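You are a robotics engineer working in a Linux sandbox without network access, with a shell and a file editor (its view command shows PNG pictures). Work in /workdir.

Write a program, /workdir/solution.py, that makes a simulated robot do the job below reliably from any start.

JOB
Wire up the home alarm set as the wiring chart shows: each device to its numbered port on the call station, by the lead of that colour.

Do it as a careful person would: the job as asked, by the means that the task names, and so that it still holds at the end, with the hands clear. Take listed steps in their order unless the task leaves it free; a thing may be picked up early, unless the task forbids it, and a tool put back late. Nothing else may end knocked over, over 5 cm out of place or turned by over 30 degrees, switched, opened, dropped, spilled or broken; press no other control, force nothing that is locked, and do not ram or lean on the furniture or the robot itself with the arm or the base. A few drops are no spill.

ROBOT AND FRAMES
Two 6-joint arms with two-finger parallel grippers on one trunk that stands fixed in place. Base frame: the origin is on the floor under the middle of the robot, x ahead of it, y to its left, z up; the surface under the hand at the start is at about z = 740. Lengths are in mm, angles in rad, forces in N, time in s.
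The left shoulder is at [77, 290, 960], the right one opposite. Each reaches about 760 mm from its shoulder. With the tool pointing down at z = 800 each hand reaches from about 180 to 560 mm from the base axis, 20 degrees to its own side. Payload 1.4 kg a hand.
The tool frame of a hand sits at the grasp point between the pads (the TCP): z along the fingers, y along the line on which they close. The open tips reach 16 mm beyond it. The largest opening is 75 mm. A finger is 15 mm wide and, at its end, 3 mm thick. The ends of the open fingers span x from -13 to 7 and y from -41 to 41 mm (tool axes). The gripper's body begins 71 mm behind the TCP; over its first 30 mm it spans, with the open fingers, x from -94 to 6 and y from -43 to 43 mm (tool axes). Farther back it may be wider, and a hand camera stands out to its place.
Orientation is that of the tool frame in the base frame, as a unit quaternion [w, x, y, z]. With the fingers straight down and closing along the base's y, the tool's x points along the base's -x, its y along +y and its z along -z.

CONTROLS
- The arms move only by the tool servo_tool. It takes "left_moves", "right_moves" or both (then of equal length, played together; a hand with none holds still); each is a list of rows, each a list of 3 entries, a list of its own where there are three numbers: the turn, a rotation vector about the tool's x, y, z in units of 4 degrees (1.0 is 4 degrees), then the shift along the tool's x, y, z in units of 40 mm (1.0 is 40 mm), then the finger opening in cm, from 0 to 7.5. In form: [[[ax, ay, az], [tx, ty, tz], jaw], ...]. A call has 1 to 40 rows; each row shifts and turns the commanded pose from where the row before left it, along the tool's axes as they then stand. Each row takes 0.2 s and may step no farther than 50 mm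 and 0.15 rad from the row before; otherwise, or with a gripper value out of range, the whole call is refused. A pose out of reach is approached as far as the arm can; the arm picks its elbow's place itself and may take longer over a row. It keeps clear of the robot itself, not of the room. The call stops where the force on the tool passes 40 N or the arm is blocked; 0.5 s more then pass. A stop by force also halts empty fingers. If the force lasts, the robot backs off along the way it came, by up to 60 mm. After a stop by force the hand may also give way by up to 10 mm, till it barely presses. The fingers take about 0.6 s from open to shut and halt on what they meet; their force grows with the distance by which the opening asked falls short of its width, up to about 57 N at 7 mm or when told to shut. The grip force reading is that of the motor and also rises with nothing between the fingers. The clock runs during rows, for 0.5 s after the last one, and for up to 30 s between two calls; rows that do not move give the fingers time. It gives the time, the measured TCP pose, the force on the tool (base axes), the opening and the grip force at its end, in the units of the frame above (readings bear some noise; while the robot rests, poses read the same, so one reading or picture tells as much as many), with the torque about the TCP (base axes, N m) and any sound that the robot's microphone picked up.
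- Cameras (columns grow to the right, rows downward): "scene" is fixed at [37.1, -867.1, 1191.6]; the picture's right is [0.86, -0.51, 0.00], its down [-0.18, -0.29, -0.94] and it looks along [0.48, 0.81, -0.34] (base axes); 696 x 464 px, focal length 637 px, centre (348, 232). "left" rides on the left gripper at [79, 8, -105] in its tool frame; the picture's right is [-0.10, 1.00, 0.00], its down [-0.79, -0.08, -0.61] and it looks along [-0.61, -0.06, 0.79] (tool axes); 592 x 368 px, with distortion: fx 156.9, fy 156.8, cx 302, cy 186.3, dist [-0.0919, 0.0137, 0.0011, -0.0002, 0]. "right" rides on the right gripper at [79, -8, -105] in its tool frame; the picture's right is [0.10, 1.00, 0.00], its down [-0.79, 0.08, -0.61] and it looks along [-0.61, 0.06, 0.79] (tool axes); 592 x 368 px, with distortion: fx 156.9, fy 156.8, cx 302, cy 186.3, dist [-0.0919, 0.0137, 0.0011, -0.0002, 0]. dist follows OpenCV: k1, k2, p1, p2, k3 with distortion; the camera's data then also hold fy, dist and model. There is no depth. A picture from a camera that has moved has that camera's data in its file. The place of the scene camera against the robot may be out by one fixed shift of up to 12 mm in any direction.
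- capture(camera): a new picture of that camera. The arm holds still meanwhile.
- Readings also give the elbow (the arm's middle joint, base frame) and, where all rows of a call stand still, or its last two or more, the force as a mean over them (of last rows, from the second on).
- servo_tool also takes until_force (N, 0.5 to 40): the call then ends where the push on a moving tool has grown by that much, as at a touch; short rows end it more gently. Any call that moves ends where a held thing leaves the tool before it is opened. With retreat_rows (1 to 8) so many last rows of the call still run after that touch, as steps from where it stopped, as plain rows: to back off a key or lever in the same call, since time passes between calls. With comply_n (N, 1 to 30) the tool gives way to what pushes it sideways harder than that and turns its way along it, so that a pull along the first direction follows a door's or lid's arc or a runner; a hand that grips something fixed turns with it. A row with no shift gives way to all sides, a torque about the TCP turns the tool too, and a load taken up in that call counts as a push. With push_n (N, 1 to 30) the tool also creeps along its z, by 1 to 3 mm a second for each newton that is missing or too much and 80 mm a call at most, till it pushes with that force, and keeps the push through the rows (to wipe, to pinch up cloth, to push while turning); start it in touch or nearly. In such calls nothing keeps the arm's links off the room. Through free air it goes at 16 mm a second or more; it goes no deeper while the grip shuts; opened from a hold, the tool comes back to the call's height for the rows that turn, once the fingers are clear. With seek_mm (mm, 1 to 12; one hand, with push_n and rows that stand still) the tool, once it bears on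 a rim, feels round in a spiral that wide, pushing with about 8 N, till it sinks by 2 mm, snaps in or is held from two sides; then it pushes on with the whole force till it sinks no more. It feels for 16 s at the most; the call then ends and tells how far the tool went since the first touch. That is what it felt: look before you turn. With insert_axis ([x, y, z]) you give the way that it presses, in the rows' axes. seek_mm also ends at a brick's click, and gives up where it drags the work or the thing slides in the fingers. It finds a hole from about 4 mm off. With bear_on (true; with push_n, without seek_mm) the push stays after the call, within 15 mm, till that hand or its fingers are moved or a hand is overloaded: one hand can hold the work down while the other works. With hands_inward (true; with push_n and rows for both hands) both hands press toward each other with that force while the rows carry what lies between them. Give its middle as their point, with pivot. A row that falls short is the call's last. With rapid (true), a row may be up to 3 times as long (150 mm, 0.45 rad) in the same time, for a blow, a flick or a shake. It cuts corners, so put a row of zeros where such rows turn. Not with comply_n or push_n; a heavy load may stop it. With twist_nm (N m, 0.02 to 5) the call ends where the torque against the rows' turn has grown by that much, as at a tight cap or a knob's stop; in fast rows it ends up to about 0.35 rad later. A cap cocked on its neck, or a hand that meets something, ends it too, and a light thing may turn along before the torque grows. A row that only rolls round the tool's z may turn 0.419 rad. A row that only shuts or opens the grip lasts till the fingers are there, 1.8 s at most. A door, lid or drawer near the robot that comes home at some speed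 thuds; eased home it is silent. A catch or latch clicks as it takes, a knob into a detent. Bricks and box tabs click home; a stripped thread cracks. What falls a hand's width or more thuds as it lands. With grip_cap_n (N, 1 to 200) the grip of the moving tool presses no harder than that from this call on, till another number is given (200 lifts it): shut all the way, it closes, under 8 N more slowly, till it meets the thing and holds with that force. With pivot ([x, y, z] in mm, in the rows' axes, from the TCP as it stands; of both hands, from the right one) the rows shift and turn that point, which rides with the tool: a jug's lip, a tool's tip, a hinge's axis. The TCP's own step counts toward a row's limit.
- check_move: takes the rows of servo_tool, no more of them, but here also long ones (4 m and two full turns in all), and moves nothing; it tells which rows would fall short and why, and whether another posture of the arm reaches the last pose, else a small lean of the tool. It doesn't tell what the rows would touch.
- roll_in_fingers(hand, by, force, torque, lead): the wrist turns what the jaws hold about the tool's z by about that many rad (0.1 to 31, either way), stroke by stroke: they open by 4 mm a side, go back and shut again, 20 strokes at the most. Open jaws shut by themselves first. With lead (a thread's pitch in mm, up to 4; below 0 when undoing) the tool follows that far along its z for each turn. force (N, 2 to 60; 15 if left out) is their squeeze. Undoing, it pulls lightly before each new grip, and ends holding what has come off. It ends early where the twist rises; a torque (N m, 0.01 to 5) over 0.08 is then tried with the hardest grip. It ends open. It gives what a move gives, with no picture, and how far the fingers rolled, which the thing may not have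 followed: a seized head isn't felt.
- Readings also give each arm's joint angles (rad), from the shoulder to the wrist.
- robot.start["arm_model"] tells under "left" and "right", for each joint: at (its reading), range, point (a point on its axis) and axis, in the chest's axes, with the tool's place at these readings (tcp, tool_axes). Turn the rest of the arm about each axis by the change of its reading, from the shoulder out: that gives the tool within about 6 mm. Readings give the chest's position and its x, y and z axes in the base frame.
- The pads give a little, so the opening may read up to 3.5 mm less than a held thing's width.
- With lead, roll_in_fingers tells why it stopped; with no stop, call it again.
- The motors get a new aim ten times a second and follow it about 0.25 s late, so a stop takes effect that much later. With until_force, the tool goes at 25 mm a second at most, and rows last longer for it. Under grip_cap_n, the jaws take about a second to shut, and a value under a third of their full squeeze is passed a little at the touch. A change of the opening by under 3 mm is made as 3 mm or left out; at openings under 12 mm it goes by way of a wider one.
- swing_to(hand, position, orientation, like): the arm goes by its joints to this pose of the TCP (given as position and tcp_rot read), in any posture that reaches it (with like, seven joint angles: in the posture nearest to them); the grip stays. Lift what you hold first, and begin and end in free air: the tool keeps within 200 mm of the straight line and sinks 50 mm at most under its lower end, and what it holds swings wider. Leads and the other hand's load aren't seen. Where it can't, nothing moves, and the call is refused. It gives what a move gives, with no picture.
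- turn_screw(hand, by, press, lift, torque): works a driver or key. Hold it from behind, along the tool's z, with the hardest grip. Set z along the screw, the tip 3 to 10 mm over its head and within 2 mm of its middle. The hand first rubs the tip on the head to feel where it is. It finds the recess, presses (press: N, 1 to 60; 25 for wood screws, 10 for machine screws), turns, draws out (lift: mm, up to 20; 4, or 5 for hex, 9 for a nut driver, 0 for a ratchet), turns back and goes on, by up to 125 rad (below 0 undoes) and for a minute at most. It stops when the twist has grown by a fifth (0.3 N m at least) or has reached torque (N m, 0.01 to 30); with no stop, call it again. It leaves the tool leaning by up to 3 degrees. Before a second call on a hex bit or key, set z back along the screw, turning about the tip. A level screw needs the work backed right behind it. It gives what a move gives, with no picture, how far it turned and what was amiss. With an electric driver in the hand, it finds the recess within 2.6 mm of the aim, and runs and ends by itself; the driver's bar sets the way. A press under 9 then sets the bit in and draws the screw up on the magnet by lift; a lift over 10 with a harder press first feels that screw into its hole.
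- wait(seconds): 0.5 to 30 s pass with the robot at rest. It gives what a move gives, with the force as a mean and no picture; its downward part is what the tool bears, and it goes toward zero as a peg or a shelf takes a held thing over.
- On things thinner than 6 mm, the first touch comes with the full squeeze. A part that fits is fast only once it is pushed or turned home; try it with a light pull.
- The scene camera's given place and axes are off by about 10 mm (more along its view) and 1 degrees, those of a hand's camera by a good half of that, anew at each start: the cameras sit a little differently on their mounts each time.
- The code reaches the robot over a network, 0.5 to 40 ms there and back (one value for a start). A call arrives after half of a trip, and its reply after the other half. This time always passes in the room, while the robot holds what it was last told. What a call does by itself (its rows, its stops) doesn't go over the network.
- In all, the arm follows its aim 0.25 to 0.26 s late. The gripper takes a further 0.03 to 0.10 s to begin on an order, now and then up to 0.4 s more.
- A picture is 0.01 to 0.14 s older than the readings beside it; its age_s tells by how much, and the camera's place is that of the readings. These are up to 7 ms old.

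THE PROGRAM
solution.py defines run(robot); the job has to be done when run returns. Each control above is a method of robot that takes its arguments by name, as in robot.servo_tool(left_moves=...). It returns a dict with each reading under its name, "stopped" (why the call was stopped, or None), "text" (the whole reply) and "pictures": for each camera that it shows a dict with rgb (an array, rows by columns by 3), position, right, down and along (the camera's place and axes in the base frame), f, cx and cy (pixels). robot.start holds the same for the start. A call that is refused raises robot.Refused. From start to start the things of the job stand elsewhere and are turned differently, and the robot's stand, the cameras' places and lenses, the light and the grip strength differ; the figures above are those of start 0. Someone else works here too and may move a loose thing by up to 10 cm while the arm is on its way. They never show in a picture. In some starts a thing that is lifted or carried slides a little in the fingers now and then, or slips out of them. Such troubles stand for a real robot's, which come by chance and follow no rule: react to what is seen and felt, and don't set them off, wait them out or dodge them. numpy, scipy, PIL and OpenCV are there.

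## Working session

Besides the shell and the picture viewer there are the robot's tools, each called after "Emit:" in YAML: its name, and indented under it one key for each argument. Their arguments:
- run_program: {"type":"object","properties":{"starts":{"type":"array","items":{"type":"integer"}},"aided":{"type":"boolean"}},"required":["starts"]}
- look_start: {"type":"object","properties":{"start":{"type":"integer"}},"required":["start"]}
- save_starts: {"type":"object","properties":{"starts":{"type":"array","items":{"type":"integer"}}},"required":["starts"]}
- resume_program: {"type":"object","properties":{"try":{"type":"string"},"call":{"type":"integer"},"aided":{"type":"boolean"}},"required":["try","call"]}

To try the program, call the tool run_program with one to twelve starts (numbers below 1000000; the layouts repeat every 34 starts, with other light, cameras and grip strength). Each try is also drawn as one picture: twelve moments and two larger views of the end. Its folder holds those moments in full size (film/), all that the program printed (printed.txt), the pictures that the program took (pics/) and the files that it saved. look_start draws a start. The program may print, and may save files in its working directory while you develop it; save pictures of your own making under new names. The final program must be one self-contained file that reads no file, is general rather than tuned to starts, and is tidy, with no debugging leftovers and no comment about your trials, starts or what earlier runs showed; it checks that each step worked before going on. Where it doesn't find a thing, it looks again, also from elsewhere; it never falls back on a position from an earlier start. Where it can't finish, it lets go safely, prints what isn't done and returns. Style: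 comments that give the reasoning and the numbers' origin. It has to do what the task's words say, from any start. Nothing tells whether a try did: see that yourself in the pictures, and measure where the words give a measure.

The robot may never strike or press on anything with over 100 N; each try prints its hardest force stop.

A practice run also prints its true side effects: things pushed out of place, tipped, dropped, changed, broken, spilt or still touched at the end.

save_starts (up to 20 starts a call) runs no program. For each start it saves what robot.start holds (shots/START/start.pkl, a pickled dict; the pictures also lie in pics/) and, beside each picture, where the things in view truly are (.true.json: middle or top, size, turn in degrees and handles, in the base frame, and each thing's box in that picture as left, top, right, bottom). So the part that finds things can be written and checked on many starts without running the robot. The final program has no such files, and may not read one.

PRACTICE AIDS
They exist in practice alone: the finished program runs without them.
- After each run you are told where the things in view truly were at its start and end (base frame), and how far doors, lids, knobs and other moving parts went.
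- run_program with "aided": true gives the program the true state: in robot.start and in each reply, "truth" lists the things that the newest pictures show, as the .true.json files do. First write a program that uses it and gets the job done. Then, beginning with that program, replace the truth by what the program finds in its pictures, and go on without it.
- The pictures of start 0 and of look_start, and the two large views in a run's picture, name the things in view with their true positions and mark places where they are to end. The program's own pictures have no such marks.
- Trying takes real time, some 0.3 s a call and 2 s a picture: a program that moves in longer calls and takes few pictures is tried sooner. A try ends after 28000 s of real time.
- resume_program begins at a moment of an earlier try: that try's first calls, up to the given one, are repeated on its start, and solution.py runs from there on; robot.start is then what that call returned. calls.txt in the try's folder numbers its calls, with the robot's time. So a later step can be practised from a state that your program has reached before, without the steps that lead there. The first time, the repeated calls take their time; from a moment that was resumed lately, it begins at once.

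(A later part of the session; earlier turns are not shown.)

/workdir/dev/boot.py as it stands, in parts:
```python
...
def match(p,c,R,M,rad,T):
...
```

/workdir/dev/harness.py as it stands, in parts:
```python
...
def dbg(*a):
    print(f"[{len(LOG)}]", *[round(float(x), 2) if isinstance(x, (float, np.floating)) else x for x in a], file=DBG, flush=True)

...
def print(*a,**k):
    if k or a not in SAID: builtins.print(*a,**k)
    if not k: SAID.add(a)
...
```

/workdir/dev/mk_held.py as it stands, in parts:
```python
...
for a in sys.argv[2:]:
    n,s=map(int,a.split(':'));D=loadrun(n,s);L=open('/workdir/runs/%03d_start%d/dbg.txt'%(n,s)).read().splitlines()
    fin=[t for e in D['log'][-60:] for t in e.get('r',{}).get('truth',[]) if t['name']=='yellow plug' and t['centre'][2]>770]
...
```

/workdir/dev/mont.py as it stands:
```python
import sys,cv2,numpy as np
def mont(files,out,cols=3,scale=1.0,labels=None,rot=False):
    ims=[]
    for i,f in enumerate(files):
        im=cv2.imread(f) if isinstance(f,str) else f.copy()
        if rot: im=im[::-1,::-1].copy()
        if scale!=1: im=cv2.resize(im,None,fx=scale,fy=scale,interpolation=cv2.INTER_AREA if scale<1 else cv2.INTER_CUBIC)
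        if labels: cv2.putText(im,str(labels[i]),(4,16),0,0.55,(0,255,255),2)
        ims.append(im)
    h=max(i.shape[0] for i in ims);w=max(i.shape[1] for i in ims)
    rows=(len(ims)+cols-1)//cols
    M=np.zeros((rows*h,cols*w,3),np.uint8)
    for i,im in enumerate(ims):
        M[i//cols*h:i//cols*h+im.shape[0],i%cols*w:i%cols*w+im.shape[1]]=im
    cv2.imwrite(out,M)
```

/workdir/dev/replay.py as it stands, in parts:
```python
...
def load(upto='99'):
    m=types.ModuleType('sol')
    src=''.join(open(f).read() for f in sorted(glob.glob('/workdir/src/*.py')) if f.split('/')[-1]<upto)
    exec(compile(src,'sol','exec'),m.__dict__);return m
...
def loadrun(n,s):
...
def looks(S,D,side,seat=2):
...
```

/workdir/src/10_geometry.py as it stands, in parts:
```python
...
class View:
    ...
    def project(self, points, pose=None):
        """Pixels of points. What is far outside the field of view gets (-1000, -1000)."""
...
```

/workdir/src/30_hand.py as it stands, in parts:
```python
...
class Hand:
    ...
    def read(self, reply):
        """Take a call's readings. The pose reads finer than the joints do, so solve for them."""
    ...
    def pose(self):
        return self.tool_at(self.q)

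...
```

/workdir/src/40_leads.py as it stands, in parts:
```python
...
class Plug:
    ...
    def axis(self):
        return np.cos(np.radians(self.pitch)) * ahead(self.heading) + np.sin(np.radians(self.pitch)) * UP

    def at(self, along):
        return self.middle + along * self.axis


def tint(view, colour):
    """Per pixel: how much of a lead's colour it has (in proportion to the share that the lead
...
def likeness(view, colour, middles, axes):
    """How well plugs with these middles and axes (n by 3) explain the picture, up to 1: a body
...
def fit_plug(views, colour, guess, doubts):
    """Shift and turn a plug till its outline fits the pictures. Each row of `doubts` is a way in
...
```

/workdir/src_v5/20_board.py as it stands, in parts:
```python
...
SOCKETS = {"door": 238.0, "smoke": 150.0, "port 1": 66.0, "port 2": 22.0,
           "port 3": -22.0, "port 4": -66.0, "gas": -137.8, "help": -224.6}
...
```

```bash
cd /workdir && cat -n src/50_job.py | sed -n 1,250p
```

```text
     1	
     2	
     3	# ------------------------------------------------------------------ the job
     4	
     5	# The wiring chart, under the hand on whose side each lead and its sockets are. The device comes
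     6	# first: it is nearer to the lead, so the lead's other end stays out on free table.
     7	WIRING = {"left": [("red", "smoke"), ("red", "port 1"), ("green", "door"), ("green", "port 2")],
     8	          "right": [("yellow", "gas"), ("yellow", "port 4"), ("blue", "help"), ("blue", "port 3")]}
     9	
    10	# At this tilt the gripper's nose clears the gas alarm, and the camera still clears the table.
    11	TILT = 45.0
    12	LEVEL = tool_axes(0, TILT)
    13	FORWARD, LEFT = ahead(0), ahead(90)
    14	JAW = 30.0  # the opening round a plug: 9 mm to spare a side, and clear of the next plug
    15	NARROW_JAW = 21.0  # as much to spare round a cord, and half of it round a plug in a tight place
    16	GRIP_BACK = 13.0  # the fingers take the back of a plug's body, so that they stay clear of the socket's face
    17	ON_TABLE = 17.0  # the TCP's height when the fingertips touch the table
    18	HOME_GAP = 3.5  # a plug that only rests on its catch stands 6 mm proud; pictures tell it to 2 mm
    19	
    20	
    21	def pose_at(x, y, z, heading, tilt):
    22	    return np.array([x, y, z], float), tool_axes(heading, tilt)
    23	
    24	
    25	def grasp_pose(plug, z):
    26	    return pose_at(*plug.at(-GRIP_BACK)[:2], z, plug.heading, TILT)
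    27	
    28	
    29	def bend(plug):
    30	    """By how many degrees a plug's cord turns to the left on its way to the lead's middle."""
    31	    steps = np.diff(plug.cord[:MIDDLE], axis=0)
    32	    headings = np.degrees(np.unwrap(np.arctan2(steps[:, 1], steps[:, 0])))
    33	    return headings[-3:].mean() - headings[0]
    34	
    35	
    36	def in_front(plugs):
    37	    """Whether these plugs lie before the board rather than beside it."""
    38	    return max(plug.middle[0] for plug in plugs) < 25
    39	
    40	
    41	def cluttered(views, plug, k, heading, jaw):
    42	    """Whether anything but that stretch of lead lies where the fingers come down round point k of a cord.
    43	    A cord that hangs in the air seems to lie elsewhere in each view, so one clear view is enough."""
    44	    along, aside = np.mgrid[-12:13:2.0, -jaw / 2 - 5:jaw / 2 + 6:2.0]
    45	    points = np.r_[plug.cord[k, :2], 3] + along[..., None] * ahead(heading) + aside[..., None] * ahead(heading + 90)
    46	    own = np.arange(len(plug.cord))[max(0, k - 8):k + 9]
    47	    widths = np.where(own < PLUG_END, BODY_RADIUS, CORD_RADIUS) + 5.5  # with the picture's blur
    48	    foreign = np.all(np.linalg.norm(points[:, :, None] - plug.cord[own], axis=3) > widths, 2)
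    49	    for view in views:
    50	        shown = {colour: purity_at([view], colour, points) > 0.4 for colour in COLOURS}
    51	        if shown[plug.colour].sum() > 12 and all(np.sum(there & (foreign | (colour != plug.colour))) <= 3
    52	                                                 for colour, there in shown.items()):
    53	            return False
    54	    return True
    55	
    56	
    57	class Fitter:
    58	    """One hand at work. `filled` is shared by both: the colour of the plug in each socket that has one."""
    59	
    60	    def __init__(self, robot, side, filled):
    61	        self.hand, self.filled = Hand(robot, side), filled
    62	        self.troubles = (Trouble, robot.Refused)
    63	        self.knows_board, self.taken_at = False, None
    64	        # Sockets that a plug was brought to, where it was heard to snap, and where it was then seen home.
    65	        self.begun, self.snapped, self.home = set(), set(), set()
    66	
    67	    def pose(self, x, y, z, heading, tilt):
    68	        """A pose given for the left hand, mirrored for the right one."""
    69	        return pose_at(x, self.hand.sign * y, z, self.hand.sign * heading, tilt)
    70	
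    71	    def sockets_of(self, colour):
    72	        return [SOCKETS[socket] for socket, there in self.filled.items() if there == colour]
    73	
    74	    def park(self):
    75	        position, tool = self.pose(-200, 380, 230, 0, 10)
    76	        try:
    77	            self.hand.travel((position - [0, self.hand.state[1], 0], tool), step=40)
    78	        except self.troubles as trouble:
    79	            print(f"{trouble}; it only rises")
    80	            dbg('TROUBLE', trouble)
    81	            self.hand.rise(position[2])
    82	
    83	    def find_board(self):
    84	        """Find the board, then look at it from several postures, so that the joints' errors show."""
    85	        hand = self.hand
    86	        for place in ((-140, 70, 125, 0, 40), (-170, 20, 140, 0, 35), (-150, 150, 150, -15, 30), (-130, 0, 110, 5, 45)):
    87	            hand.move(self.pose(*place), jaw=40, step=40)
    88	            if hand.look(search=True).marks:
    89	                break
    90	        else:
    91	            raise Trouble(f"the {hand.side} hand's camera does not find the alarm set")
    92	        for place in ((-100, 50, 95, 15, 45), (-130, 190, 110, -25, 35)):
    93	            hand.move(self.pose(*place), step=40)
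    94	            hand.look()
    95	        for place in ((-170, 100, 90, -10, 5), (-150, 30, 80, 0, 5), (-160, 180, 80, -20, 0)):
    96	            hand.move(self.pose(*place), step=40)
    97	            if hand.learn_seat(hand.look()):
    98	                break
    99	        self.knows_board = True
   100	        dbg('board', hand.side, hand.state[:3], np.degrees(hand.state[3]), hand.state[13:16])
   101	
   102	    # ---- finding a lead
   103	
   104	    def survey(self, colour, least_views):
   105	        """The lead's loose plugs, each with its cord, and the views that were taken."""
   106	        seated = [np.array([-BODY_HALF, y, SOCKET_Z]) for y in self.sockets_of(colour)]
   107	        loose, views, found, plugs = 2 - len(seated), [], [], []
   108	        for place in ((-100, 280, 130, 0, 0), (10, 380, 150, 0, 15), (-110, 130, 120, 0, 0),
   109	                      (-70, 390, 120, 10, 5), (60, 420, 110, 0, 25), (-150, 240, 100, 15, 0)):
   110	            if not self.hand.can_hold(self.pose(*place), 75):
   111	                continue
   112	            self.hand.travel(self.pose(*place), jaw=75, step=40)
   113	            view = self.hand.look()
   114	            views.append(view)
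   115	            found += [plug for plug in find_plugs(view, colour) if self.hand.sign * plug.middle[1] > -120
   116	                      and all(np.linalg.norm(view.project(plug.middle) - view.project(s)) > 12 for s in seated)]
   117	            plugs = []
   118	            for plug in sorted(found, key=lambda plug: -plug.score):
   119	                plug.colour, plug.cord = colour, trace_cord(views, colour, plug)
   120	                if len(plug.cord) > PLUG_END + 7 and all(np.linalg.norm(plug.middle - p.middle) > 12 for p in plugs):
   121	                    plugs.append(plug)
   122	            sure = [plug for plug in plugs if plug.score > 0.6]
   123	            if sure and len(views) >= max(least_views, 1 if len(sure) >= loose else 2):
   124	                plugs = sure
   125	                break
   126	        dbg('survey', colour, len(views), [(p.middle[:2].round(), round(p.heading), round(float(p.score), 2), len(p.cord)) for p in plugs])
   127	        if not plugs:
   128	            raise Trouble(f"no loose {colour} plug is in sight")
   129	        return sorted(plugs[:loose], key=self.outerness), views
   130	
   131	    def outerness(self, plug):
   132	        """Less for the plug on the board's side of a lead: its cord bends outward. Taken first,
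   133	        it leaves the lead uncrossed. A degree of bend counts as 2 mm of place."""
   134	        return self.hand.sign * (2 * bend(plug) + plug.middle[1])
   135	
   136	    def handy(self, plug, views, jaw):
   137	        """Whether a plug can be taken as it lies, for a socket."""
   138	        return (abs(plug.heading) < 100 and not cluttered(views, plug, 5, plug.heading, jaw)
   139	                and self.hand.can_hold(grasp_pose(plug, 18), jaw)
   140	                and self.hand.can_visit([grasp_pose(plug, 120), grasp_pose(plug, 18)], jaw))
   141	
   142	    # ---- taking hold
   143	
   144	    def close_on(self, position, tool):
   145	        """Lower the open fingers onto the table and shut them there. A short move may end 2 to 4 mm off,
   146	        so it is repeated till it ends well. Fingers that end a little high again and again are on the
   147	        table all the same; on a plug they would be 12 mm higher."""
   148	        hand = self.hand
   149	        high, near, down = ((np.r_[position[:2], z], tool) for z in (45, 28, ON_TABLE - 2.5))
   150	        for short_by in (5.5, 7.0, 9.0):
   151	            hand.move(high, near, step=12)
   152	            hand.look()
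   153	            hand.move(down, step=4, touching=True)
   154	            miss = hand.pose[0] - down[0]
   155	            dbg('down', miss, hand.force)
   156	            if np.linalg.norm(miss[:2]) < 4.5 and miss[2] < short_by:
   157	                # Tips that bear on the table may stick on it, so ease off; but a stretched arm would spring up.
   158	                if hand.q[Chain.ELBOW] > 1.2:
   159	                    hand.send([hand.q + hand.bias] * 2)
   160	                return hand.grip(0)
   161	        raise Trouble(f"the {hand.side} hand's fingers do not get down to the table")
   162	
   163	    def pick(self, plug, jaw):
   164	        """Take a plug from the table. Returns where it is in the hand's level frame."""
   165	        hand, colour = self.hand, plug.colour
   166	        # From this high the camera looks down on the plug at 45 degrees, with the wrist as it will grasp.
   167	        hand.travel(grasp_pose(plug, 120), jaw=jaw)
   168	        view = hand.look()
   169	        again = [p for p in find_plugs(view, colour, plug.middle)
   170	                 if np.linalg.norm(p.middle - plug.middle) < 15 and abs(wrap(p.heading - plug.heading)) < 25]
   171	        dbg('hover', len(view.marks), [((p.middle - plug.middle)[:2], round(wrap(p.heading - plug.heading)), round(float(p.score), 2)) for p in again])
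   172	        if not again:
   173	            raise Trouble(f"the {colour} plug is no longer where it was seen")
   174	        plug = again[0]
   175	        self.close_on(*grasp_pose(plug, 0))
   176	        if not 8 < hand.width < 13:
   177	            raise Trouble(f"the fingers missed the {colour} plug")
   178	        self.taken_at = grasp_pose(plug, 22)
   179	        hand.look()
   180	        position, tool = hand.pose
   181	        frame = tool @ LEVEL.T
   182	        # The readings and the intended grasp are each good to a millimetre or two, so take their mean.
   183	        middle = ((plug.middle - position) @ frame * [1, 0, 1] + [GRIP_BACK, 0, BODY_RADIUS - ON_TABLE]) / 2
   184	        held = Plug(middle, 0, np.degrees(np.arcsin((plug.axis @ frame)[2])))
   185	        dbg('held', held.middle, held.pitch, hand.width)
   186	        hand.rise(82)
   187	        return held
   188	
   189	    def free_spot(self, colour, views, attempt):
   190	        """The y of a place before the board that is free of other leads: just beyond the board's
   191	        end, or a hand's length beside the plug that is already in, since the cord will swing the
   192	        loose one round to point away from that. Each attempt tries another distance."""
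   193	        tied, sign = self.sockets_of(colour), self.hand.sign
   194	        spots = tied[0] + sign * np.arange(60, 230, 20) if tied else sign * np.arange(230, 410, 20)
   195	        liked = (tied[0] + sign * 185 if tied else sign * 330) + sign * 30 * (0, 1, -1)[attempt % 3]
   196	        x, y = np.mgrid[-120:-30:3.0, -60:60:3.0]
   197	
   198	        def cost(spot):
   199	            points = np.stack([x, y + spot, 0 * x], -1)
   200	            crowd = sum(np.sum(purity_at(views, other, points) > 0.4) for other in COLOURS if other != colour)
   201	            return 5 * crowd + abs(spot - liked)
   202	
   203	        return min(spots, key=cost)
   204	
   205	    def plan_tow(self, plugs, views, attempt):
   206	        """The best way to tow a lead that the arm can go: the plug, the number of the point on its
   207	        cord, the opening, the pose to take it in, and the poses to drag it by."""
   208	        hand, colour = self.hand, plugs[0].colour
   209	        tied, spot = self.sockets_of(colour), self.free_spot(colour, views, attempt)
   210	        # A tied lead is taken at its plug. A loose one is taken 12 cm from its end, so that both plugs
   211	        # follow, or at 8 cm if they only have to be parted. Each attempt varies this a little.
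   212	        parting = not tied and in_front(plugs)
   213	        best = (PLUG_END - 1 if tied else 17 if parting else 25) + (0, 2, -2)[attempt % 3]
   214	
   215	        @functools.cache
   216	        def grasp(n, k, tilt, skew):
   217	            plug, jaw = plugs[n], JAW if k < PLUG_END else NARROW_JAW
   218	            way = plug.cord[k - 1] - plug.cord[k + 1]
   219	            heading = np.degrees(np.arctan2(way[1], way[0])) + skew
   220	            tool = tool_axes(heading, tilt)
   221	            # The fingers' end meets the cord: its middle if they are upright, else its lower corner.
   222	            pose = np.r_[(plug.cord[k] - tool @ [min(7, tilt / 3), 0, 16])[:2], 18], tool
   223	            return pose, heading, jaw, hand.can_hold(pose, jaw), cluttered(views, plug, k, heading, jaw)
   224	
   225	        def cost(choice):
   226	            """In steps along the cord. `share` is how much of the turn toward the board the hand makes."""
   227	            n, k, tilt, skew, share, aside, crowded = choice
   228	            toward_other = 0 if tied else max(0, share * plugs[n].heading * np.sign(bend(plugs[n])))
   229	            return (abs(k - best) + n + abs(tilt - 10) / 5 + abs(skew) / 10 + 50 * crowded + toward_other / 8
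   230	                    + (1 - share) * (1 + abs(plugs[n].heading) / 3) + (50 - aside) / 4)
   231	
   232	        # The plugs of a loose lead trail close together; a last step aside parts them.
   233	        choices = itertools.product(range(len(plugs)), range(1, MIDDLE + 2, 2), (-10, 0, 10, 25, 42),
   234	                                    (0, -25, 25, 180, 155, -155), (1, 0.5, 0), (0,) if tied else (50, 0), (0, 1))
   235	        for n, k, tilt, skew, share, aside, crowded in sorted(choices, key=cost):
   236	            plug = plugs[n]
   237	            if k > len(plug.cord) - 5:
   238	                continue
   239	            pose, heading, jaw, possible, clutter = grasp(n, k, tilt, skew)
   240	            if not possible or clutter != crowded:
   241	                continue
   242	            turn = rot(UP * np.radians(-share * plug.heading))
   243	            # Farther back the table ends, or the arm would meet the robot's trunk.
   244	            x = max(-68 + turn[0] @ (pose[0] - plug.middle), -215, 285 - hand.state[0])
   245	            y = spot + turn[1] @ (pose[0] - (plug.middle if tied else plug.cord[:MIDDLE][-1]))
   246	            y = pose[0][1] if parting and aside else y
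   247	            if tied:  # a quarter of the cord between the socket and the fingers is to stay slack
   248	                shorter = min(1, 0.75 * 5 * (2 * MIDDLE - k) / np.hypot(x, y - tied[0]))
   249	                x, y = shorter * x, tied[0] + shorter * (y - tied[0])
   250	            way = [pose_at(*place, heading - share * plug.heading, min(tilt, 15))
```

```bash
cd /workdir && cat -n src/50_job.py | sed -n 250,480p
```

```text
   250	            way = [pose_at(*place, heading - share * plug.heading, min(tilt, 15))
   251	                   for place in ((x + 20, y, 53), (x, y + aside * np.sign(bend(plug)), 23))]
   252	            if hand.can_hold(way[1], jaw) and hand.can_visit([raised(pose, 70), pose, raised(pose, 34), *way], jaw):
   253	                dbg('tow', colour, n, k, tilt, skew, share, aside, crowded, pose[0], way[1][0])
   254	                return plug, k, jaw, pose, way
   255	        raise Trouble(f"the {colour} lead cannot be taken anywhere")
   256	
   257	    def tow(self, plugs, views, attempt):
   258	        """Drag a lead till its loose plugs lie on free table, pointing at the board."""
   259	        hand = self.hand
   260	        plug, k, jaw, pose, way = self.plan_tow(plugs, views, attempt)
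   261	        hand.travel(raised(pose, 70), raised(pose, 37), jaw=jaw)
   262	        across = np.arange(-12, 12.1, 1.0)[:, None] * pose[1][:, 1]
   263	        shown = purity_at([hand.look()], plug.colour, plug.cord[k - 1:k + 2] + across[:, None]).mean(1)
   264	        dbg('cord', shown.max(), np.average(across, 0, shown ** 4 + 1e-9))
   265	        if shown.max() < 0.4:
   266	            raise Trouble(f"the {plug.colour} cord is no longer where it was seen")
   267	        self.close_on(pose[0] + np.average(across, 0, shown ** 4), pose[1])
   268	        dbg('cord width', hand.width)
   269	        hand.rise(52)
   270	        hand.travel(*way, step=12)
   271	        hand.look()  # DEV
   272	        hand.grip(jaw)
   273	        hand.rise(85)
   274	
   275	    def fetch(self, colour, attempt):
   276	        """Take one of a lead's loose plugs. If they lie badly, tow the lead instead and return None."""
   277	        plugs, views = self.survey(colour, 1 + attempt // 2)
   278	        # From beside the board, a loose lead's other end would be drawn round the board's corner.
   279	        if self.sockets_of(colour) or in_front(plugs) or attempt > 3:
   280	            for plug, jaw in itertools.product(plugs, (JAW, NARROW_JAW)):
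   281	                if self.handy(plug, views, jaw):
   282	                    dbg('handy', plugs.index(plug), jaw)
   283	                    return self.pick(plug, jaw)
   284	        self.tow(plugs, views, attempt)
   285	        return None
   286	
   287	    # ---- plugging in
   288	
   289	    def sunk(self, socket, held, depth, up=0.0):
   290	        """The pose at which the held plug is level, with its pin that deep in a socket."""
   291	        tool = tool_axes(0, TILT - held.pitch)
   292	        return np.array([depth, SOCKETS[socket], SOCKET_Z + up]) - tool @ (held.at(BODY_HALF + PIN) @ LEVEL), tool
   293	
   294	    def tip(self, socket, held):
   295	        position, tool = self.hand.pose
   296	        return position + tool @ (held.at(BODY_HALF + PIN) @ LEVEL) - [0, SOCKETS[socket], SOCKET_Z]
   297	
   298	    def push(self, socket, held, most, rows):
   299	        """Push a plug into a socket with a force, or what the wrist can give, and ease off again. The
   300	        soft joints are wound up by as much as that force bends them. A few newtons across the pin jam
   301	        it, and friction hides them, so the force is swept to and fro: sideways, and along the fingers,
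   302	        which costs the wrist nothing."""
   303	        hand = self.hand
   304	        pose, point = self.sunk(socket, held, 11.5), held.middle @ LEVEL
   305	        q = hand.joints_for(pose, hand.q)[0]
   306	        # The robot calls itself blocked when a wrist joint lags by 0.52 rad.
   307	        force = min(most, 0.49 / np.abs(hand.winding(q, point, FORWARD)).max())
   308	        ramp = [share * FORWARD for share in np.linspace(0.05, 1, int(force / 4) + 2)[:-1]]
   309	        swept = [FORWARD + (0.08 + 0.23 * np.sin(2 * angle)) * pose[1][:, 2] + 0.13 * np.sin(3 * angle) * LEFT
   310	                 for angle in np.linspace(0, 2 * np.pi, rows)]
   311	        hand.send([q + hand.bias + hand.winding(q, point, force * way) for way in ramp[1:] + swept + ramp[::-1]])
   312	        dbg('pushed', most, force, self.tip(socket, held), hand.force, "snap" in hand.heard)
   313	
   314	    def caught(self, socket, held):
   315	        """Whether the pin is in its hole: then it doesn't follow a step aside, which pulls with 1.5 N."""
   316	        before = self.tip(socket, held)
   317	        position, tool = self.hand.pose
   318	        self.hand.move((position + 14 * self.hand.sign * LEFT, tool), step=4, touching=True)
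   319	        dbg('caught', before, self.tip(socket, held) - before)
   320	        return np.linalg.norm((self.tip(socket, held) - before)[:2]) < 5
   321	
   322	    def aim(self, socket, held, up, depths):
   323	        """Near a socket step by step, till a picture has the pin 4 mm before it and in line."""
   324	        for depth in (*depths, -4, -4, -4, -4):
   325	            self.hand.move(self.sunk(socket, held, depth, up), step=3)
   326	            dbg('tip  ctl', self.tip(socket, held) - [depth, 0, up])
   327	            view = self.hand.look()
   328	            dbg('tip', self.tip(socket, held), self.hand.width, len(view.marks))
   329	            if depth == -4 and np.abs(self.tip(socket, held)[1:] - [0, up]).max() < 1.2:
   330	                return
   331	
   332	    def enter(self, socket, held):
   333	        """Bring the pin into a socket, up to its catch."""
   334	        hand = self.hand
   335	        hand.travel(self.sunk(socket, held, -45, 45), self.sunk(socket, held, -22, 2), step=22)
   336	        hand.look()
   337	        # The soft wrist lets a pin that meets the face slide down it, so it is aimed a little high.
   338	        for up, depths in ((2.0, (-14, -9)), (0.0, (-8,)), (3.5, (-8,))):
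   339	            self.aim(socket, held, up, depths)
   340	            dbg('AIMED', socket, self.tip(socket, held))
   341	            hand.move(self.sunk(socket, held, 8, up), step=2.5, touching=True)
   342	            dbg('tip', self.tip(socket, held), hand.force)
   343	            self.push(socket, held, 9, 13)
   344	            depth = self.tip(socket, held)[0]
   345	            if self.caught(socket, held):
   346	                return
   347	            dbg('MISS', self.tip(socket, held))
   348	            # A pin that misses gets 2.5 mm into the socket's mouth at most, so it is no longer than that.
   349	            held.middle[0] -= np.clip(depth - 2.5, 0, 3)
   350	            hand.move(self.sunk(socket, held, -13, up), step=5)
   351	        raise Trouble(f"the plug does not go into the {socket} socket")
   352	
   353	    def push_home(self, socket, held):
   354	        """Push till the plug snaps in, which takes 22 to 25 N, but twice at most; then let it go."""
   355	        hand = self.hand
   356	        hand.heard = ""
   357	        for _ in range(2):
   358	            self.push(socket, held, 26, 25)
   359	            if "snap" in hand.heard:
   360	                self.snapped.add(socket)
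   361	                break
   362	            if not self.caught(socket, held):
   363	                raise Trouble(f"the pin has missed the {socket} socket")
   364	        self.taken_at = None
   365	        hand.relax()
   366	        hand.grip(JAW)
   367	        hand.move(raised(hand.pose, 45, -15), step=12)
   368	
   369	    def regrip(self, socket, gap):
   370	        """Take hold of a plug that stands proud of its socket. Up here the camera clears the table
   371	        with the fingers 9 degrees flatter, and so the wrist can push a fifth harder."""
   372	        hand, held = self.hand, Plug([GRIP_BACK, 0, -9], 0, -9)
   373	        pose = self.sunk(socket, held, PIN - gap)
   374	        hand.travel(raised(pose, 45, -15), raised(pose, 18, -5), jaw=JAW)
   375	        hand.look()
   376	        hand.move(pose, step=4)
   377	        hand.grip(0)
   378	        if not 8 < hand.width < 13:
   379	            raise Trouble(f"the fingers missed the plug in the {socket} socket")
   380	        return held
   381	
   382	    def inspect(self, colour, socket):
   383	        """Look, from two places if need be, whether a plug is in a socket. Returns how much pin shows."""
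   384	        hand, y = self.hand, SOCKETS[socket]
   385	        self.home.discard(socket)
   386	        gap = None
   387	        poses = [self.pose(-60, hand.sign * y + aside, 95, heading, tilt)
   388	                 for aside, heading, tilt in ((45, -25, 25), (10, -5, 10), (60, -35, 35), (25, -15, 35))]
   389	        for pose in itertools.islice((pose for pose in poses if hand.can_visit([pose], 75)), 2):
   390	            hand.travel(pose, jaw=75)
   391	            view = hand.look()
   392	            guess = Plug([-BODY_HALF - 3, y, SOCKET_Z], 0)
   393	            across = np.cross(guess.middle - view.pose[0], FORWARD)
   394	            plug = fit_plug([view], colour, guess, [[6, 0, 0, 0, 0], [*across / np.linalg.norm(across), 0, 0]])
   395	            score = likeness(view, colour, plug.middle[None], plug.axis[None])[0]
   396	            dbg('gap', socket, plug.middle - [-BODY_HALF, y, SOCKET_Z], score, len(view.marks))
   397	            if score > 0.35:
   398	                self.filled[socket], gap = colour, -BODY_HALF - plug.middle[0]
   399	                if gap < HOME_GAP or socket not in self.snapped:
   400	                    break
   401	        if gap is None:
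   402	            self.filled.pop(socket, None)
   403	            self.snapped.discard(socket)
   404	        elif gap < HOME_GAP and socket in self.snapped:
   405	            self.home.add(socket)
   406	        return gap
   407	
   408	    def let_go(self):
   409	        """After any trouble: stop pressing, lay a held plug back where it lay, and rise."""
   410	        hand, taken_at = self.hand, self.taken_at
   411	        self.taken_at = None
   412	        try:
   413	            hand.relax()
   414	            if taken_at and hand.width > 6:
   415	                if hand.pose[0][0] > -60 and abs(hand.pose[0][1]) < 250:
   416	                    hand.move(raised(hand.pose, 0, -25), step=8)  # the pin may be in a socket
   417	                hand.rise(85)
   418	                hand.travel(raised(taken_at, 60), taken_at, step=20)
   419	        except self.troubles as trouble:
   420	            print(f"{trouble}; letting go where it is")
   421	        hand.grip(max(hand.jaw, JAW))
   422	        hand.rise(85)
   423	
   424	    def connect(self, colour, socket, attempts):
   425	        """See to it that a plug of this colour is fully home in a socket. True if it already was."""
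   426	        due = socket in self.begun
   427	        for attempt in attempts:
   428	            try:
   429	                gap = self.inspect(colour, socket) if due else None
   430	                if socket in self.home or attempt == attempts[-1]:
   431	                    return socket in self.home and attempt == attempts[0]
   432	                # A plug in its socket, and its cord, which comes down to the table over 100 mm.
   433	                self.hand.blocks = np.vstack([BLOCKS, *([-90, 0, SOCKETS[s] - 8, SOCKETS[s] + 8, 41]
   434	                                                        for s in self.filled if s != socket)])
   435	                due = gap is not None
   436	                held = self.regrip(socket, gap) if due else self.fetch(colour, attempt)
   437	                if held is None:
   438	                    continue
   439	                self.begun.add(socket)
   440	                if not due:
   441	                    due = True
   442	                    self.enter(socket, held)
   443	                self.push_home(socket, held)
   444	            except self.troubles as trouble:
   445	                print(f"{trouble}; trying again")
   446	                dbg('TROUBLE', trouble)
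   447	                self.let_go()
   448	        return False
   449	
   450	    def work(self, attempts):
   451	        """Go over this hand's sockets and park. True if all were found home, with nothing to do."""
   452	        found_home = False
   453	        try:
   454	            if not self.knows_board:
   455	                self.find_board()
   456	            found_home = all([self.connect(colour, socket, attempts) for colour, socket in WIRING[self.hand.side]])
   457	        except self.troubles as trouble:
   458	            print(trouble)
   459	            dbg('TROUBLE', trouble)
   460	        self.park()
   461	        return found_home
   462	
   463	
   464	def run(robot):
   465	    filled = {}
   466	    fitters = [Fitter(robot, side, filled) for side in WIRING]
   467	    try:
   468	        fitters[1].park()
   469	        # Later work may disturb earlier plugs, so rounds go on till one finds nothing to do.
   470	        for first in range(0, 24, 8):
   471	            if all([fitter.work(range(first, first + 8)) for fitter in fitters]):
   472	                break
   473	    except robot.Refused as refusal:
   474	        print(f"The robot will not move on: {refusal}")
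   475	    undone = [f"{colour} plug in {socket}" for fitter in fitters for colour, socket in WIRING[fitter.hand.side]
   476	              if socket not in fitter.home]
   477	    print("Not done: " + ", ".join(undone) if undone else "All eight plugs are home.")
```

View /workdir/start0/pics/000_scene.png

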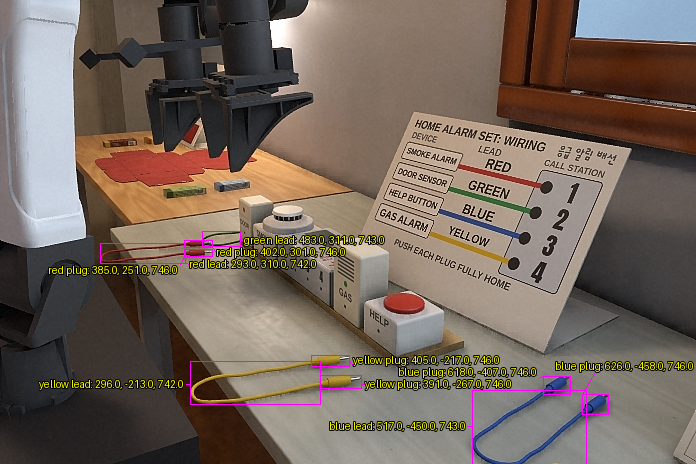

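```bash
cd /workdir && ls runs | tail -40 && grep -h " gap " runs/029*/dbg.txt runs/03*/dbg.txt | head -20; cat dev/harness.py; cat dev/sum.py
```

```text
028_start50
028_start51
028_start52
028_start54
028_start55
028_start56
028_start58
029_start18
029_start25
029_start27
029_start28
029_start29
029_start31
029_start32
029_start33
029_start52
030_start60
030_start61
030_start62
030_start63
030_start64
030_start65
031_start100
031_start1099
031_start211
031_start322
031_start433
031_start544
031_start655
031_start766
031_start877
031_start988
032_start64
032_start70
032_start76
032_start78
032_start86
032_start87
032_start89
032_start91
[41] gap smoke [ 0.3  1.  -0.9] 0.94 7
[71] gap port 1 [ 1. -0.  0.] 0.97 9
[118] gap door [-2.   0.8 -0.7] 0.9 5
[156] gap port 2 [ 1.7  0.3 -0.2] 0.73 10
[209] gap gas [-1.1 -0.1 -0.1] 0.97 7
[237] gap port 4 [-2.1 -0.1 -0.1] 0.99 5
[306] gap help [-3.1 -0.7 -0.6] 0.95 4
[316] gap help [-0.5 -0.6 -0.5] 0.99 3
[344] gap port 3 [-1.1 -0.7 -0.6] 0.97 7
[347] gap smoke [-1.1  0.4 -0.4] 0.94 4
[349] gap port 1 [-1.1 -0.   0. ] 0.99 5
[351] gap door [-0.6  0.7 -0.6] 0.89 5
[353] gap port 2 [ 2.4 -0.5  0.4] 0.86 7
[356] gap gas [-1.3  0.2  0.1] 0.98 4
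[358] gap port 4 [-2.3  0.2  0.2] 1.01 4
[360] gap help [-1.3 -0.6 -0.5] 0.93 4
[362] gap port 3 [-0.6 -0.4 -0.3] 0.98 6
[40] gap smoke [-5.3  1.6 -1.3] 0.93 5
[50] gap smoke [-1.   1.1 -0.9] 0.95 5
[78] gap port 1 [-0.4  0.9 -0.8] 0.97 6


# ------------------------------------------------------------------ DEV harness
import pickle, time, traceback
np.set_printoptions(suppress=True, linewidth=200, precision=1)
LOG = []
DBG = open('dbg.txt', 'w')
def dbg(*a):
    print(f"[{len(LOG)}]", *[round(float(x), 2) if isinstance(x, (float, np.floating)) else x for x in a], file=DBG, flush=True)

import builtins
SAID=set()
def print(*a,**k):
    if k or a not in SAID: builtins.print(*a,**k)
    if not k: SAID.add(a)
class Proxy:
    def __init__(s, robot):
        s.robot, s.start, s.Refused = robot, robot.start, robot.Refused
    def __getattr__(s, name):
        def call(**kw):
            e = dict(name=name, kw=kw); LOG.append(e)
            try:
                r = getattr(s.robot, name)(**kw)
            except s.Refused as x:
                e['refused'] = str(x); raise
            e['r'] = {k: v for k, v in r.items() if k != 'pictures'}
            e['r']['pictures'] = {c: {k: v for k, v in p.items() if k != 'rgb'} for c, p in (r.get('pictures') or {}).items()}
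            if r.get('stopped') or 'heard' in r.get('text', '') or 'click' in r.get('text', '') or 'thud' in r.get('text', ''):
                dbg('  !', name, r.get('stopped'), '|', ' '.join(l for l in r['text'].split('\n') if not l.startswith(('left', 'right', 'chest', 'time', 'stopped'))))
            return r
        return call

_run = run
def run(robot):
    t = time.process_time()
    try:
        _run(Proxy(robot))
    except Exception:
        dbg(traceback.format_exc()); print('CRASH', traceback.format_exc().splitlines()[-1])
    finally:
        dbg('cpu', round(time.process_time() - t))
        pickle.dump(dict(start=robot.start, log=LOG, extra=globals().get('EXTRA')), open('log.pkl', 'wb'))
import sys,glob,re,pickle;import numpy as np
ALL=pickle.load(open('/workdir/dev/ALL.pkl','rb'))
n=int(sys.argv[1]);C=[];Dn=[];T=[]
for d in sorted(glob.glob('/workdir/runs/%03d_*'%n),key=lambda d:int(d.split('start')[1])):
    try:t=open(d+'/dbg.txt').read()
    except: print(d,'no dbg');continue
    ev=[]
    for l in t.splitlines():
        m=re.match(r'\[(\d+)\]\s+(.*)',l)
        if not m: ev+=[l[-150:]] if "Error" in l or "Trouble:" in l else [];continue
        k,b=m.groups()
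        if b.startswith('tow'): ev.append(f'{k}:tow {b.split()[1][0]}')
        elif b.startswith('handy') and b!='handy 0 30.0': ev.append(f'{k}:{b[:10]}')
        elif b.startswith('MISS'): ev.append(f'{k}:MISS')
        elif b.startswith('TROUBLE'): ev.append(f'{k}:<{b[8:]}>')
        elif b.startswith('pushed') and not b.startswith('pushed 9'): ev.append('S' if b.endswith('True') else f'{k}:no')
        elif b.startswith('down'): Dn.append([float(x) for x in b.split('[')[1].split(']')[0].split()])
        elif b.startswith('gap'):
            g=-float(b.split('[')[1].split()[0])
            if g>3 or float(b.split(']')[1].split()[0])<0.6: ev.append(f'{k}:gap{g:.1f}/{b.split("]")[1].split()[0]}')
        elif b.startswith('!') and 'None' not in b[:22]: ev.append(f'{k}:stop({"blocked" if "blocked" in b else "force" if "force" in b else b[:90]})')
        elif b.startswith('!') and 'thud' in b: ev.append(f'{k}:thud')
        elif b.startswith('tip  ctl'): C.append([float(x) for x in b.split('[')[1].strip(' ]').split()])
        elif b.startswith('cpu'): ev.append(f'({k} calls)')
    seen={};ev=[e for e in ev if "<" not in e or seen.setdefault(e.split(":",1)[1],[]).append(1) or len(seen[e.split(":",1)[1]])<3];print(d.split("start")[1]+":",*ev)
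if C: C=np.array(C);print('ctl mean',C.mean(0).round(1),'sd',C.std(0).round(1),'max',np.abs(C).max(0))
if Dn: Dn=np.array(Dn);print('down mean',Dn.mean(0).round(1),'sd',Dn.std(0).round(1),'bad',np.sum((np.hypot(Dn[:,0],Dn[:,1])>4.5)|(Dn[:,2]>5.5)),'of',len(Dn))
```

```bash
cd /workdir && python - <<'E'
import glob,re,numpy as np
S={}
for f in sorted(glob.glob('runs/029*/dbg.txt')+glob.glob('runs/03*/dbg.txt')):
    for l in open(f):
        m=re.match(r'\[(\d+)\] gap (.*?) \[(.*?)\] (\S+) (\d+)',l)
        if m:
            sc=float(m.group(4)); S.setdefault(m.group(2),[]).append(sc)
            if 0.05<sc<0.62: print(f.split('/')[1],l.strip())
for k,v in S.items(): print(k,len(v),np.percentile(v,[5,25,50,75]).round(2))
E
cat dev/m.py; cat dev/t_tow3.py
```

```text
029_start29 [171] gap port 2 [ 0.   1.  -0.9] 0.59 9
030_start60 [364] gap door [-5.5  1.4 -1.1] 0.48 4
030_start62 [331] gap port 1 [-1.6 -1.3  1.1] 0.54 5
030_start62 [333] gap door [-3.1  1.7 -1.4] 0.55 5
031_start655 [71] gap port 1 [ 0.4 -0.5  0.4] 0.59 7
031_start655 [115] gap door [-1.6 -1.1  0.9] 0.5 5
031_start655 [143] gap port 2 [ 1.5  0.5 -0.4] 0.61 8
031_start655 [289] gap door [-0.9 -1.1  1. ] 0.39 3
032_start87 [37] gap smoke [-0.  -1.1  1. ] 0.53 4
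032_start87 [65] gap port 1 [ 0.1 -1.1  0.9] 0.54 8
032_start87 [114] gap door [-3.7 -1.   0.8] 0.48 6
032_start87 [124] gap door [-0.7 -1.3  1.1] 0.44 5
032_start87 [437] gap smoke [-4.4  1.5 -1.3] 0.38 0
032_start87 [439] gap smoke [ 0.7 -1.   0.2] 0.61 7
032_start87 [441] gap port 1 [-0.3 -1.2  1. ] 0.51 6
032_start87 [443] gap door [-0.9 -1.1  1. ] 0.45 5
032_start87 [513] gap port 2 [ 2.8 -0.3  0.2] 0.55 5
032_start87 [525] gap smoke [-1.5 -1.2  1.1] 0.45 4
032_start87 [527] gap port 1 [-0.3 -1.1  0.9] 0.49 5
032_start87 [529] gap door [-0.2 -1.3  1.1] 0.35 5
032_start87 [531] gap port 2 [ 1.9 -0.8  0.7] 0.48 7
smoke 85 [0.   0.84 0.9  0.94]
port 1 86 [0.   0.62 0.88 0.95]
door 96 [-0.    0.77  0.82  0.88]
port 2 89 [0.   0.59 0.76 0.84]
gas 82 [0.   0.95 0.98 0.99]
port 4 90 [-0.02  0.97  0.99  1.  ]
help 90 [0.   0.96 0.99 1.  ]
port 3 89 [-0.01  0.95  0.99  1.  ]
import sys,glob,os;sys.path.insert(0,'/workdir/dev')
from mont import *
def picfiles(run):
    calls=[int(l.split()[0]) for l in open(run+'/calls.txt') if l.split()[-1]=='capture']
    fs=[f for f in sorted(glob.glob(run+'/pics/*.png'),key=lambda f:int(os.path.basename(f).split('_')[0])) if not os.path.basename(f).startswith('000')]
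    return dict(zip(calls[len(calls)-len(fs):],fs))
if __name__=='__main__':
    # m.py cols f|h|c run:start calls... [run:start calls...]
    cols=int(sys.argv[1]);crop=sys.argv[2];cs=[]
    if os.path.exists('/workdir/view/m.png'):os.remove('/workdir/view/m.png')
    for a in sys.argv[3:]:
        if ':' in a: s=a.split(':')[1];P=picfiles('/workdir/runs/%03d_start%s'%(int(a.split(':')[0]),s))
        elif '-' in a: lo,hi=map(int,a.split('-'));cs+=[(s,c,P[c]) for c in P if lo<=c<=hi]
        else: c=max(c for c in P if c<=int(a));cs.append((s,c,P[c]))
    ims=[]
    for s,c,f in cs:
        im=cv2.imread(f)
        if 'scene' not in f:
            im=im[::-1,::-1]
            if crop=='c': im=cv2.resize(im[140:250,225:355],None,fx=2.3,fy=2.3,interpolation=cv2.INTER_CUBIC)
        if crop=='h': im=cv2.resize(im[60:,40:-40],None,fx=0.7,fy=0.7,interpolation=cv2.INTER_AREA)
        ims.append(np.ascontiguousarray(im))
    mont(ims,'/workdir/view/m.png',cols,1.0,[f'{s}:{c}' for s,c,f in cs])
import sys;sys.path.insert(0,'dev')
from replay import *
S=load();np.set_printoptions(precision=0);S.dbg=lambda *a:print('   ',*a)
Fake.Refused=KeyError
ORDER=[('smoke','red'),('port 1','red'),('door','green'),('port 2','green'),('gas','yellow'),('port 4','yellow'),('help','blue'),('port 3','blue')]
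cache={}
for a in sys.argv[1:]:
    n,s,call,nv,nf=map(int,a.split(':'));side='left' if nf<4 else 'right';colour=ORDER[nf][1];filled=dict(ORDER[:nf])
    if (n,s,side) not in cache:
        D=loadrun(n,s);L=[]
        last=max(int(b.split(':')[2]) for b in sys.argv[1:] if b.startswith('%d:%d:'%(n,s)) and (int(b.split(':')[4])<4)==(nf<4))
        for H,v in looks(S,D,side):
            L.append((v,H.state.copy(),H.q.copy()))
            if v.e['num']>=last:break
        cache[n,s,side]=D,L
    D,L=cache[n,s,side];L=[l for l in L if l[0].e['num']<=call][-nv:]
    F=S.Fitter(Fake(D['start']),side,filled);H=F.hand;H.state,H.q=L[-1][1:]
    H.blocks=np.vstack([S.BLOCKS,*([-90,0,S.SOCKETS[x]-8,S.SOCKETS[x]+8,41] for x in filled)])
    H.travel=lambda *a,**k:None;it=iter([l[0] for l in L]*6);H.look=lambda:next(it)
    print(a);plugs,views=F.survey(colour,nv);t=time.time()
    print('    handy',[F.handy(p,views,30.) for p in plugs])
    for att in (0,1):
        try:F.plan_tow(plugs,views,att)
        except S.Trouble as e:print('   ',e)
    print('    %.1f s'%(time.time()-t))
    if 0:
        plug=plugs[0]
        for k in range(1,len(plug.cord)-4,2):
            way=plug.cord[k-1]-plug.cord[k+1];h=np.degrees(np.arctan2(way[1],way[0]));o=[]
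            for tilt in (0,25):
                for skew in (0,-25,25,180):
                    tool=S.tool_axes(h+skew,tilt);pose=np.r_[(plug.cord[k]-tool@[min(7,tilt/3),0,16])[:2],18],tool
                    o.append('%2.0f%s%s%s'%(S.clearance(pose,22,H.blocks),'R' if H.joints_for(pose,H.q)[1] else '-','C' if S.cluttered(views,plug,k,h+skew,22) else ' ','c' if S.cluttered(views[-1:],plug,k,h+skew,22) else ' '))
            print(k,plug.cord[k][:2],round(h),*o)
```

```bash
cd /workdir && python dev/m.py 2 f 31:655 71 289 32:87 65 529 && cat dev/replay.py
```

```text
import sys,glob,pickle,types,time
import numpy as np
np.set_printoptions(suppress=True,linewidth=200,precision=2)
def load(upto='99'):
    m=types.ModuleType('sol')
    src=''.join(open(f).read() for f in sorted(glob.glob('/workdir/src/*.py')) if f.split('/')[-1]<upto)
    exec(compile(src,'sol','exec'),m.__dict__);return m
class Fake:
    def __init__(s,start): s.start=start
    def capture(s,camera): return dict(pictures={camera:s.pic})
import cv2
def loadrun(n,s):
    sys.path.insert(0,'/workdir/dev')
    from m import picfiles
    run='/workdir/runs/%03d_start%d'%(n,s);D=pickle.load(open(run+'/log.pkl','rb'));P=picfiles(run)
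    num=0;last=D['start']
    for e in D['log']:
        num+=1;e['num']=num
        if e['name']=='capture': e['file']=P.get(num);e['last']=last;e['cam']=e['kw']['camera']
        elif 'r' in e and 'left_position' in e['r']: last=e['r']
    return D
def pic(e):
    p=dict(e['r']['pictures'][e['cam']]);p['rgb']=cv2.imread(e['file'])[...,::-1].copy();return p
def looks(S,D,side,seat=2):
    rb=Fake(D['start']);H=S.Hand(rb,side);found=False;k=0
    for e in D['log']:
        if e['name']=='capture' and e['cam']==side:
            H.read(e['last']);rb.pic=pic(e);H.before=H.pose;v=H.look(not found);found|=bool(v.marks);v.e=e
            if k==seat+1: H.seat_ok=H.learn_seat(v)
            k+=1
            yield H,v
```

View /workdir/view/m.png

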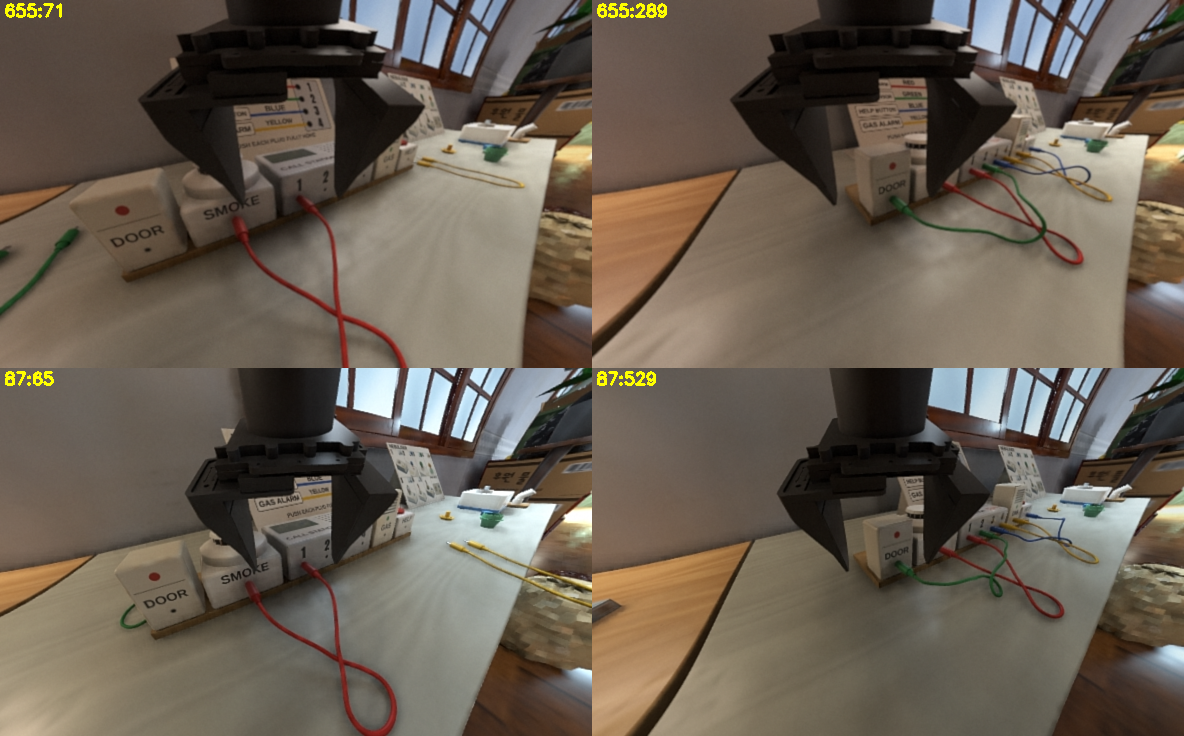

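```bash
cd /workdir && cat > dev/t_insp.py <<'E'
import sys;sys.path.insert(0,'dev')
from replay import *
from mont import mont
import re
S=load();ims=[];labs=[]
COL={'smoke':'red','port 1':'red','door':'green','port 2':'green','gas':'yellow','port 4':'yellow','help':'blue','port 3':'blue'}
for a in sys.argv[1:]:
    n,s=map(int,a.split(':'));D=loadrun(n,s)
    G={int(m.group(1)):m.group(2) for m in re.finditer(r'\[(\d+)\] gap (.*?) \[',open('runs/%03d_start%d/dbg.txt'%(n,s)).read())}
    for H,v in looks(S,D,'left'):
        if v.e['num'] in G and len(ims)<18:
            so=G[v.e['num']];colour=COL[so];y=S.SOCKETS[so]
            guess=S.Plug([-17,y,S.SOCKET_Z],0);across=np.cross(guess.middle-v.pose[0],S.FORWARD)
            plug=S.fit_plug([v],colour,guess,[[6,0,0,0,0],[*across/np.linalg.norm(across),0,0]])
            sc=S.likeness(v,colour,plug.middle[None],plug.axis[None])[0]
            c=np.rint(v.project(guess.middle)).astype(int);Z=5;R=26
            for src in (v.rgb[...,::-1]*1.4,np.repeat(S.tint(v,colour)[1][...,None],3,2)*255):
                im=cv2.resize(np.uint8(np.clip(src,0,255))[c[1]-R:c[1]+R,c[0]-R:c[0]+R],None,fx=Z,fy=Z,interpolation=cv2.INTER_NEAREST)
                ang=np.linspace(0,2*np.pi,20)[:,None];ring=6*(np.cos(ang)*S.LEFT+np.sin(ang)*S.UP)
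                P=(v.project(np.vstack([plug.at(-14)+ring,plug.at(14)+ring]))-c+R+0.5)*Z
                cv2.polylines(im,[cv2.convexHull(np.int32(P))],True,(255,255,0),1)
                ims.append(np.ascontiguousarray(im[::-1,::-1]));labs.append('%d:%d %.2f'%(s,v.e['num'],sc))
        if len(ims)>=18:break
mont(ims,'/workdir/view/m.png',6,0.8,labs)
E
python dev/t_insp.py 31:655 32:87
```

```text
(no output)
```

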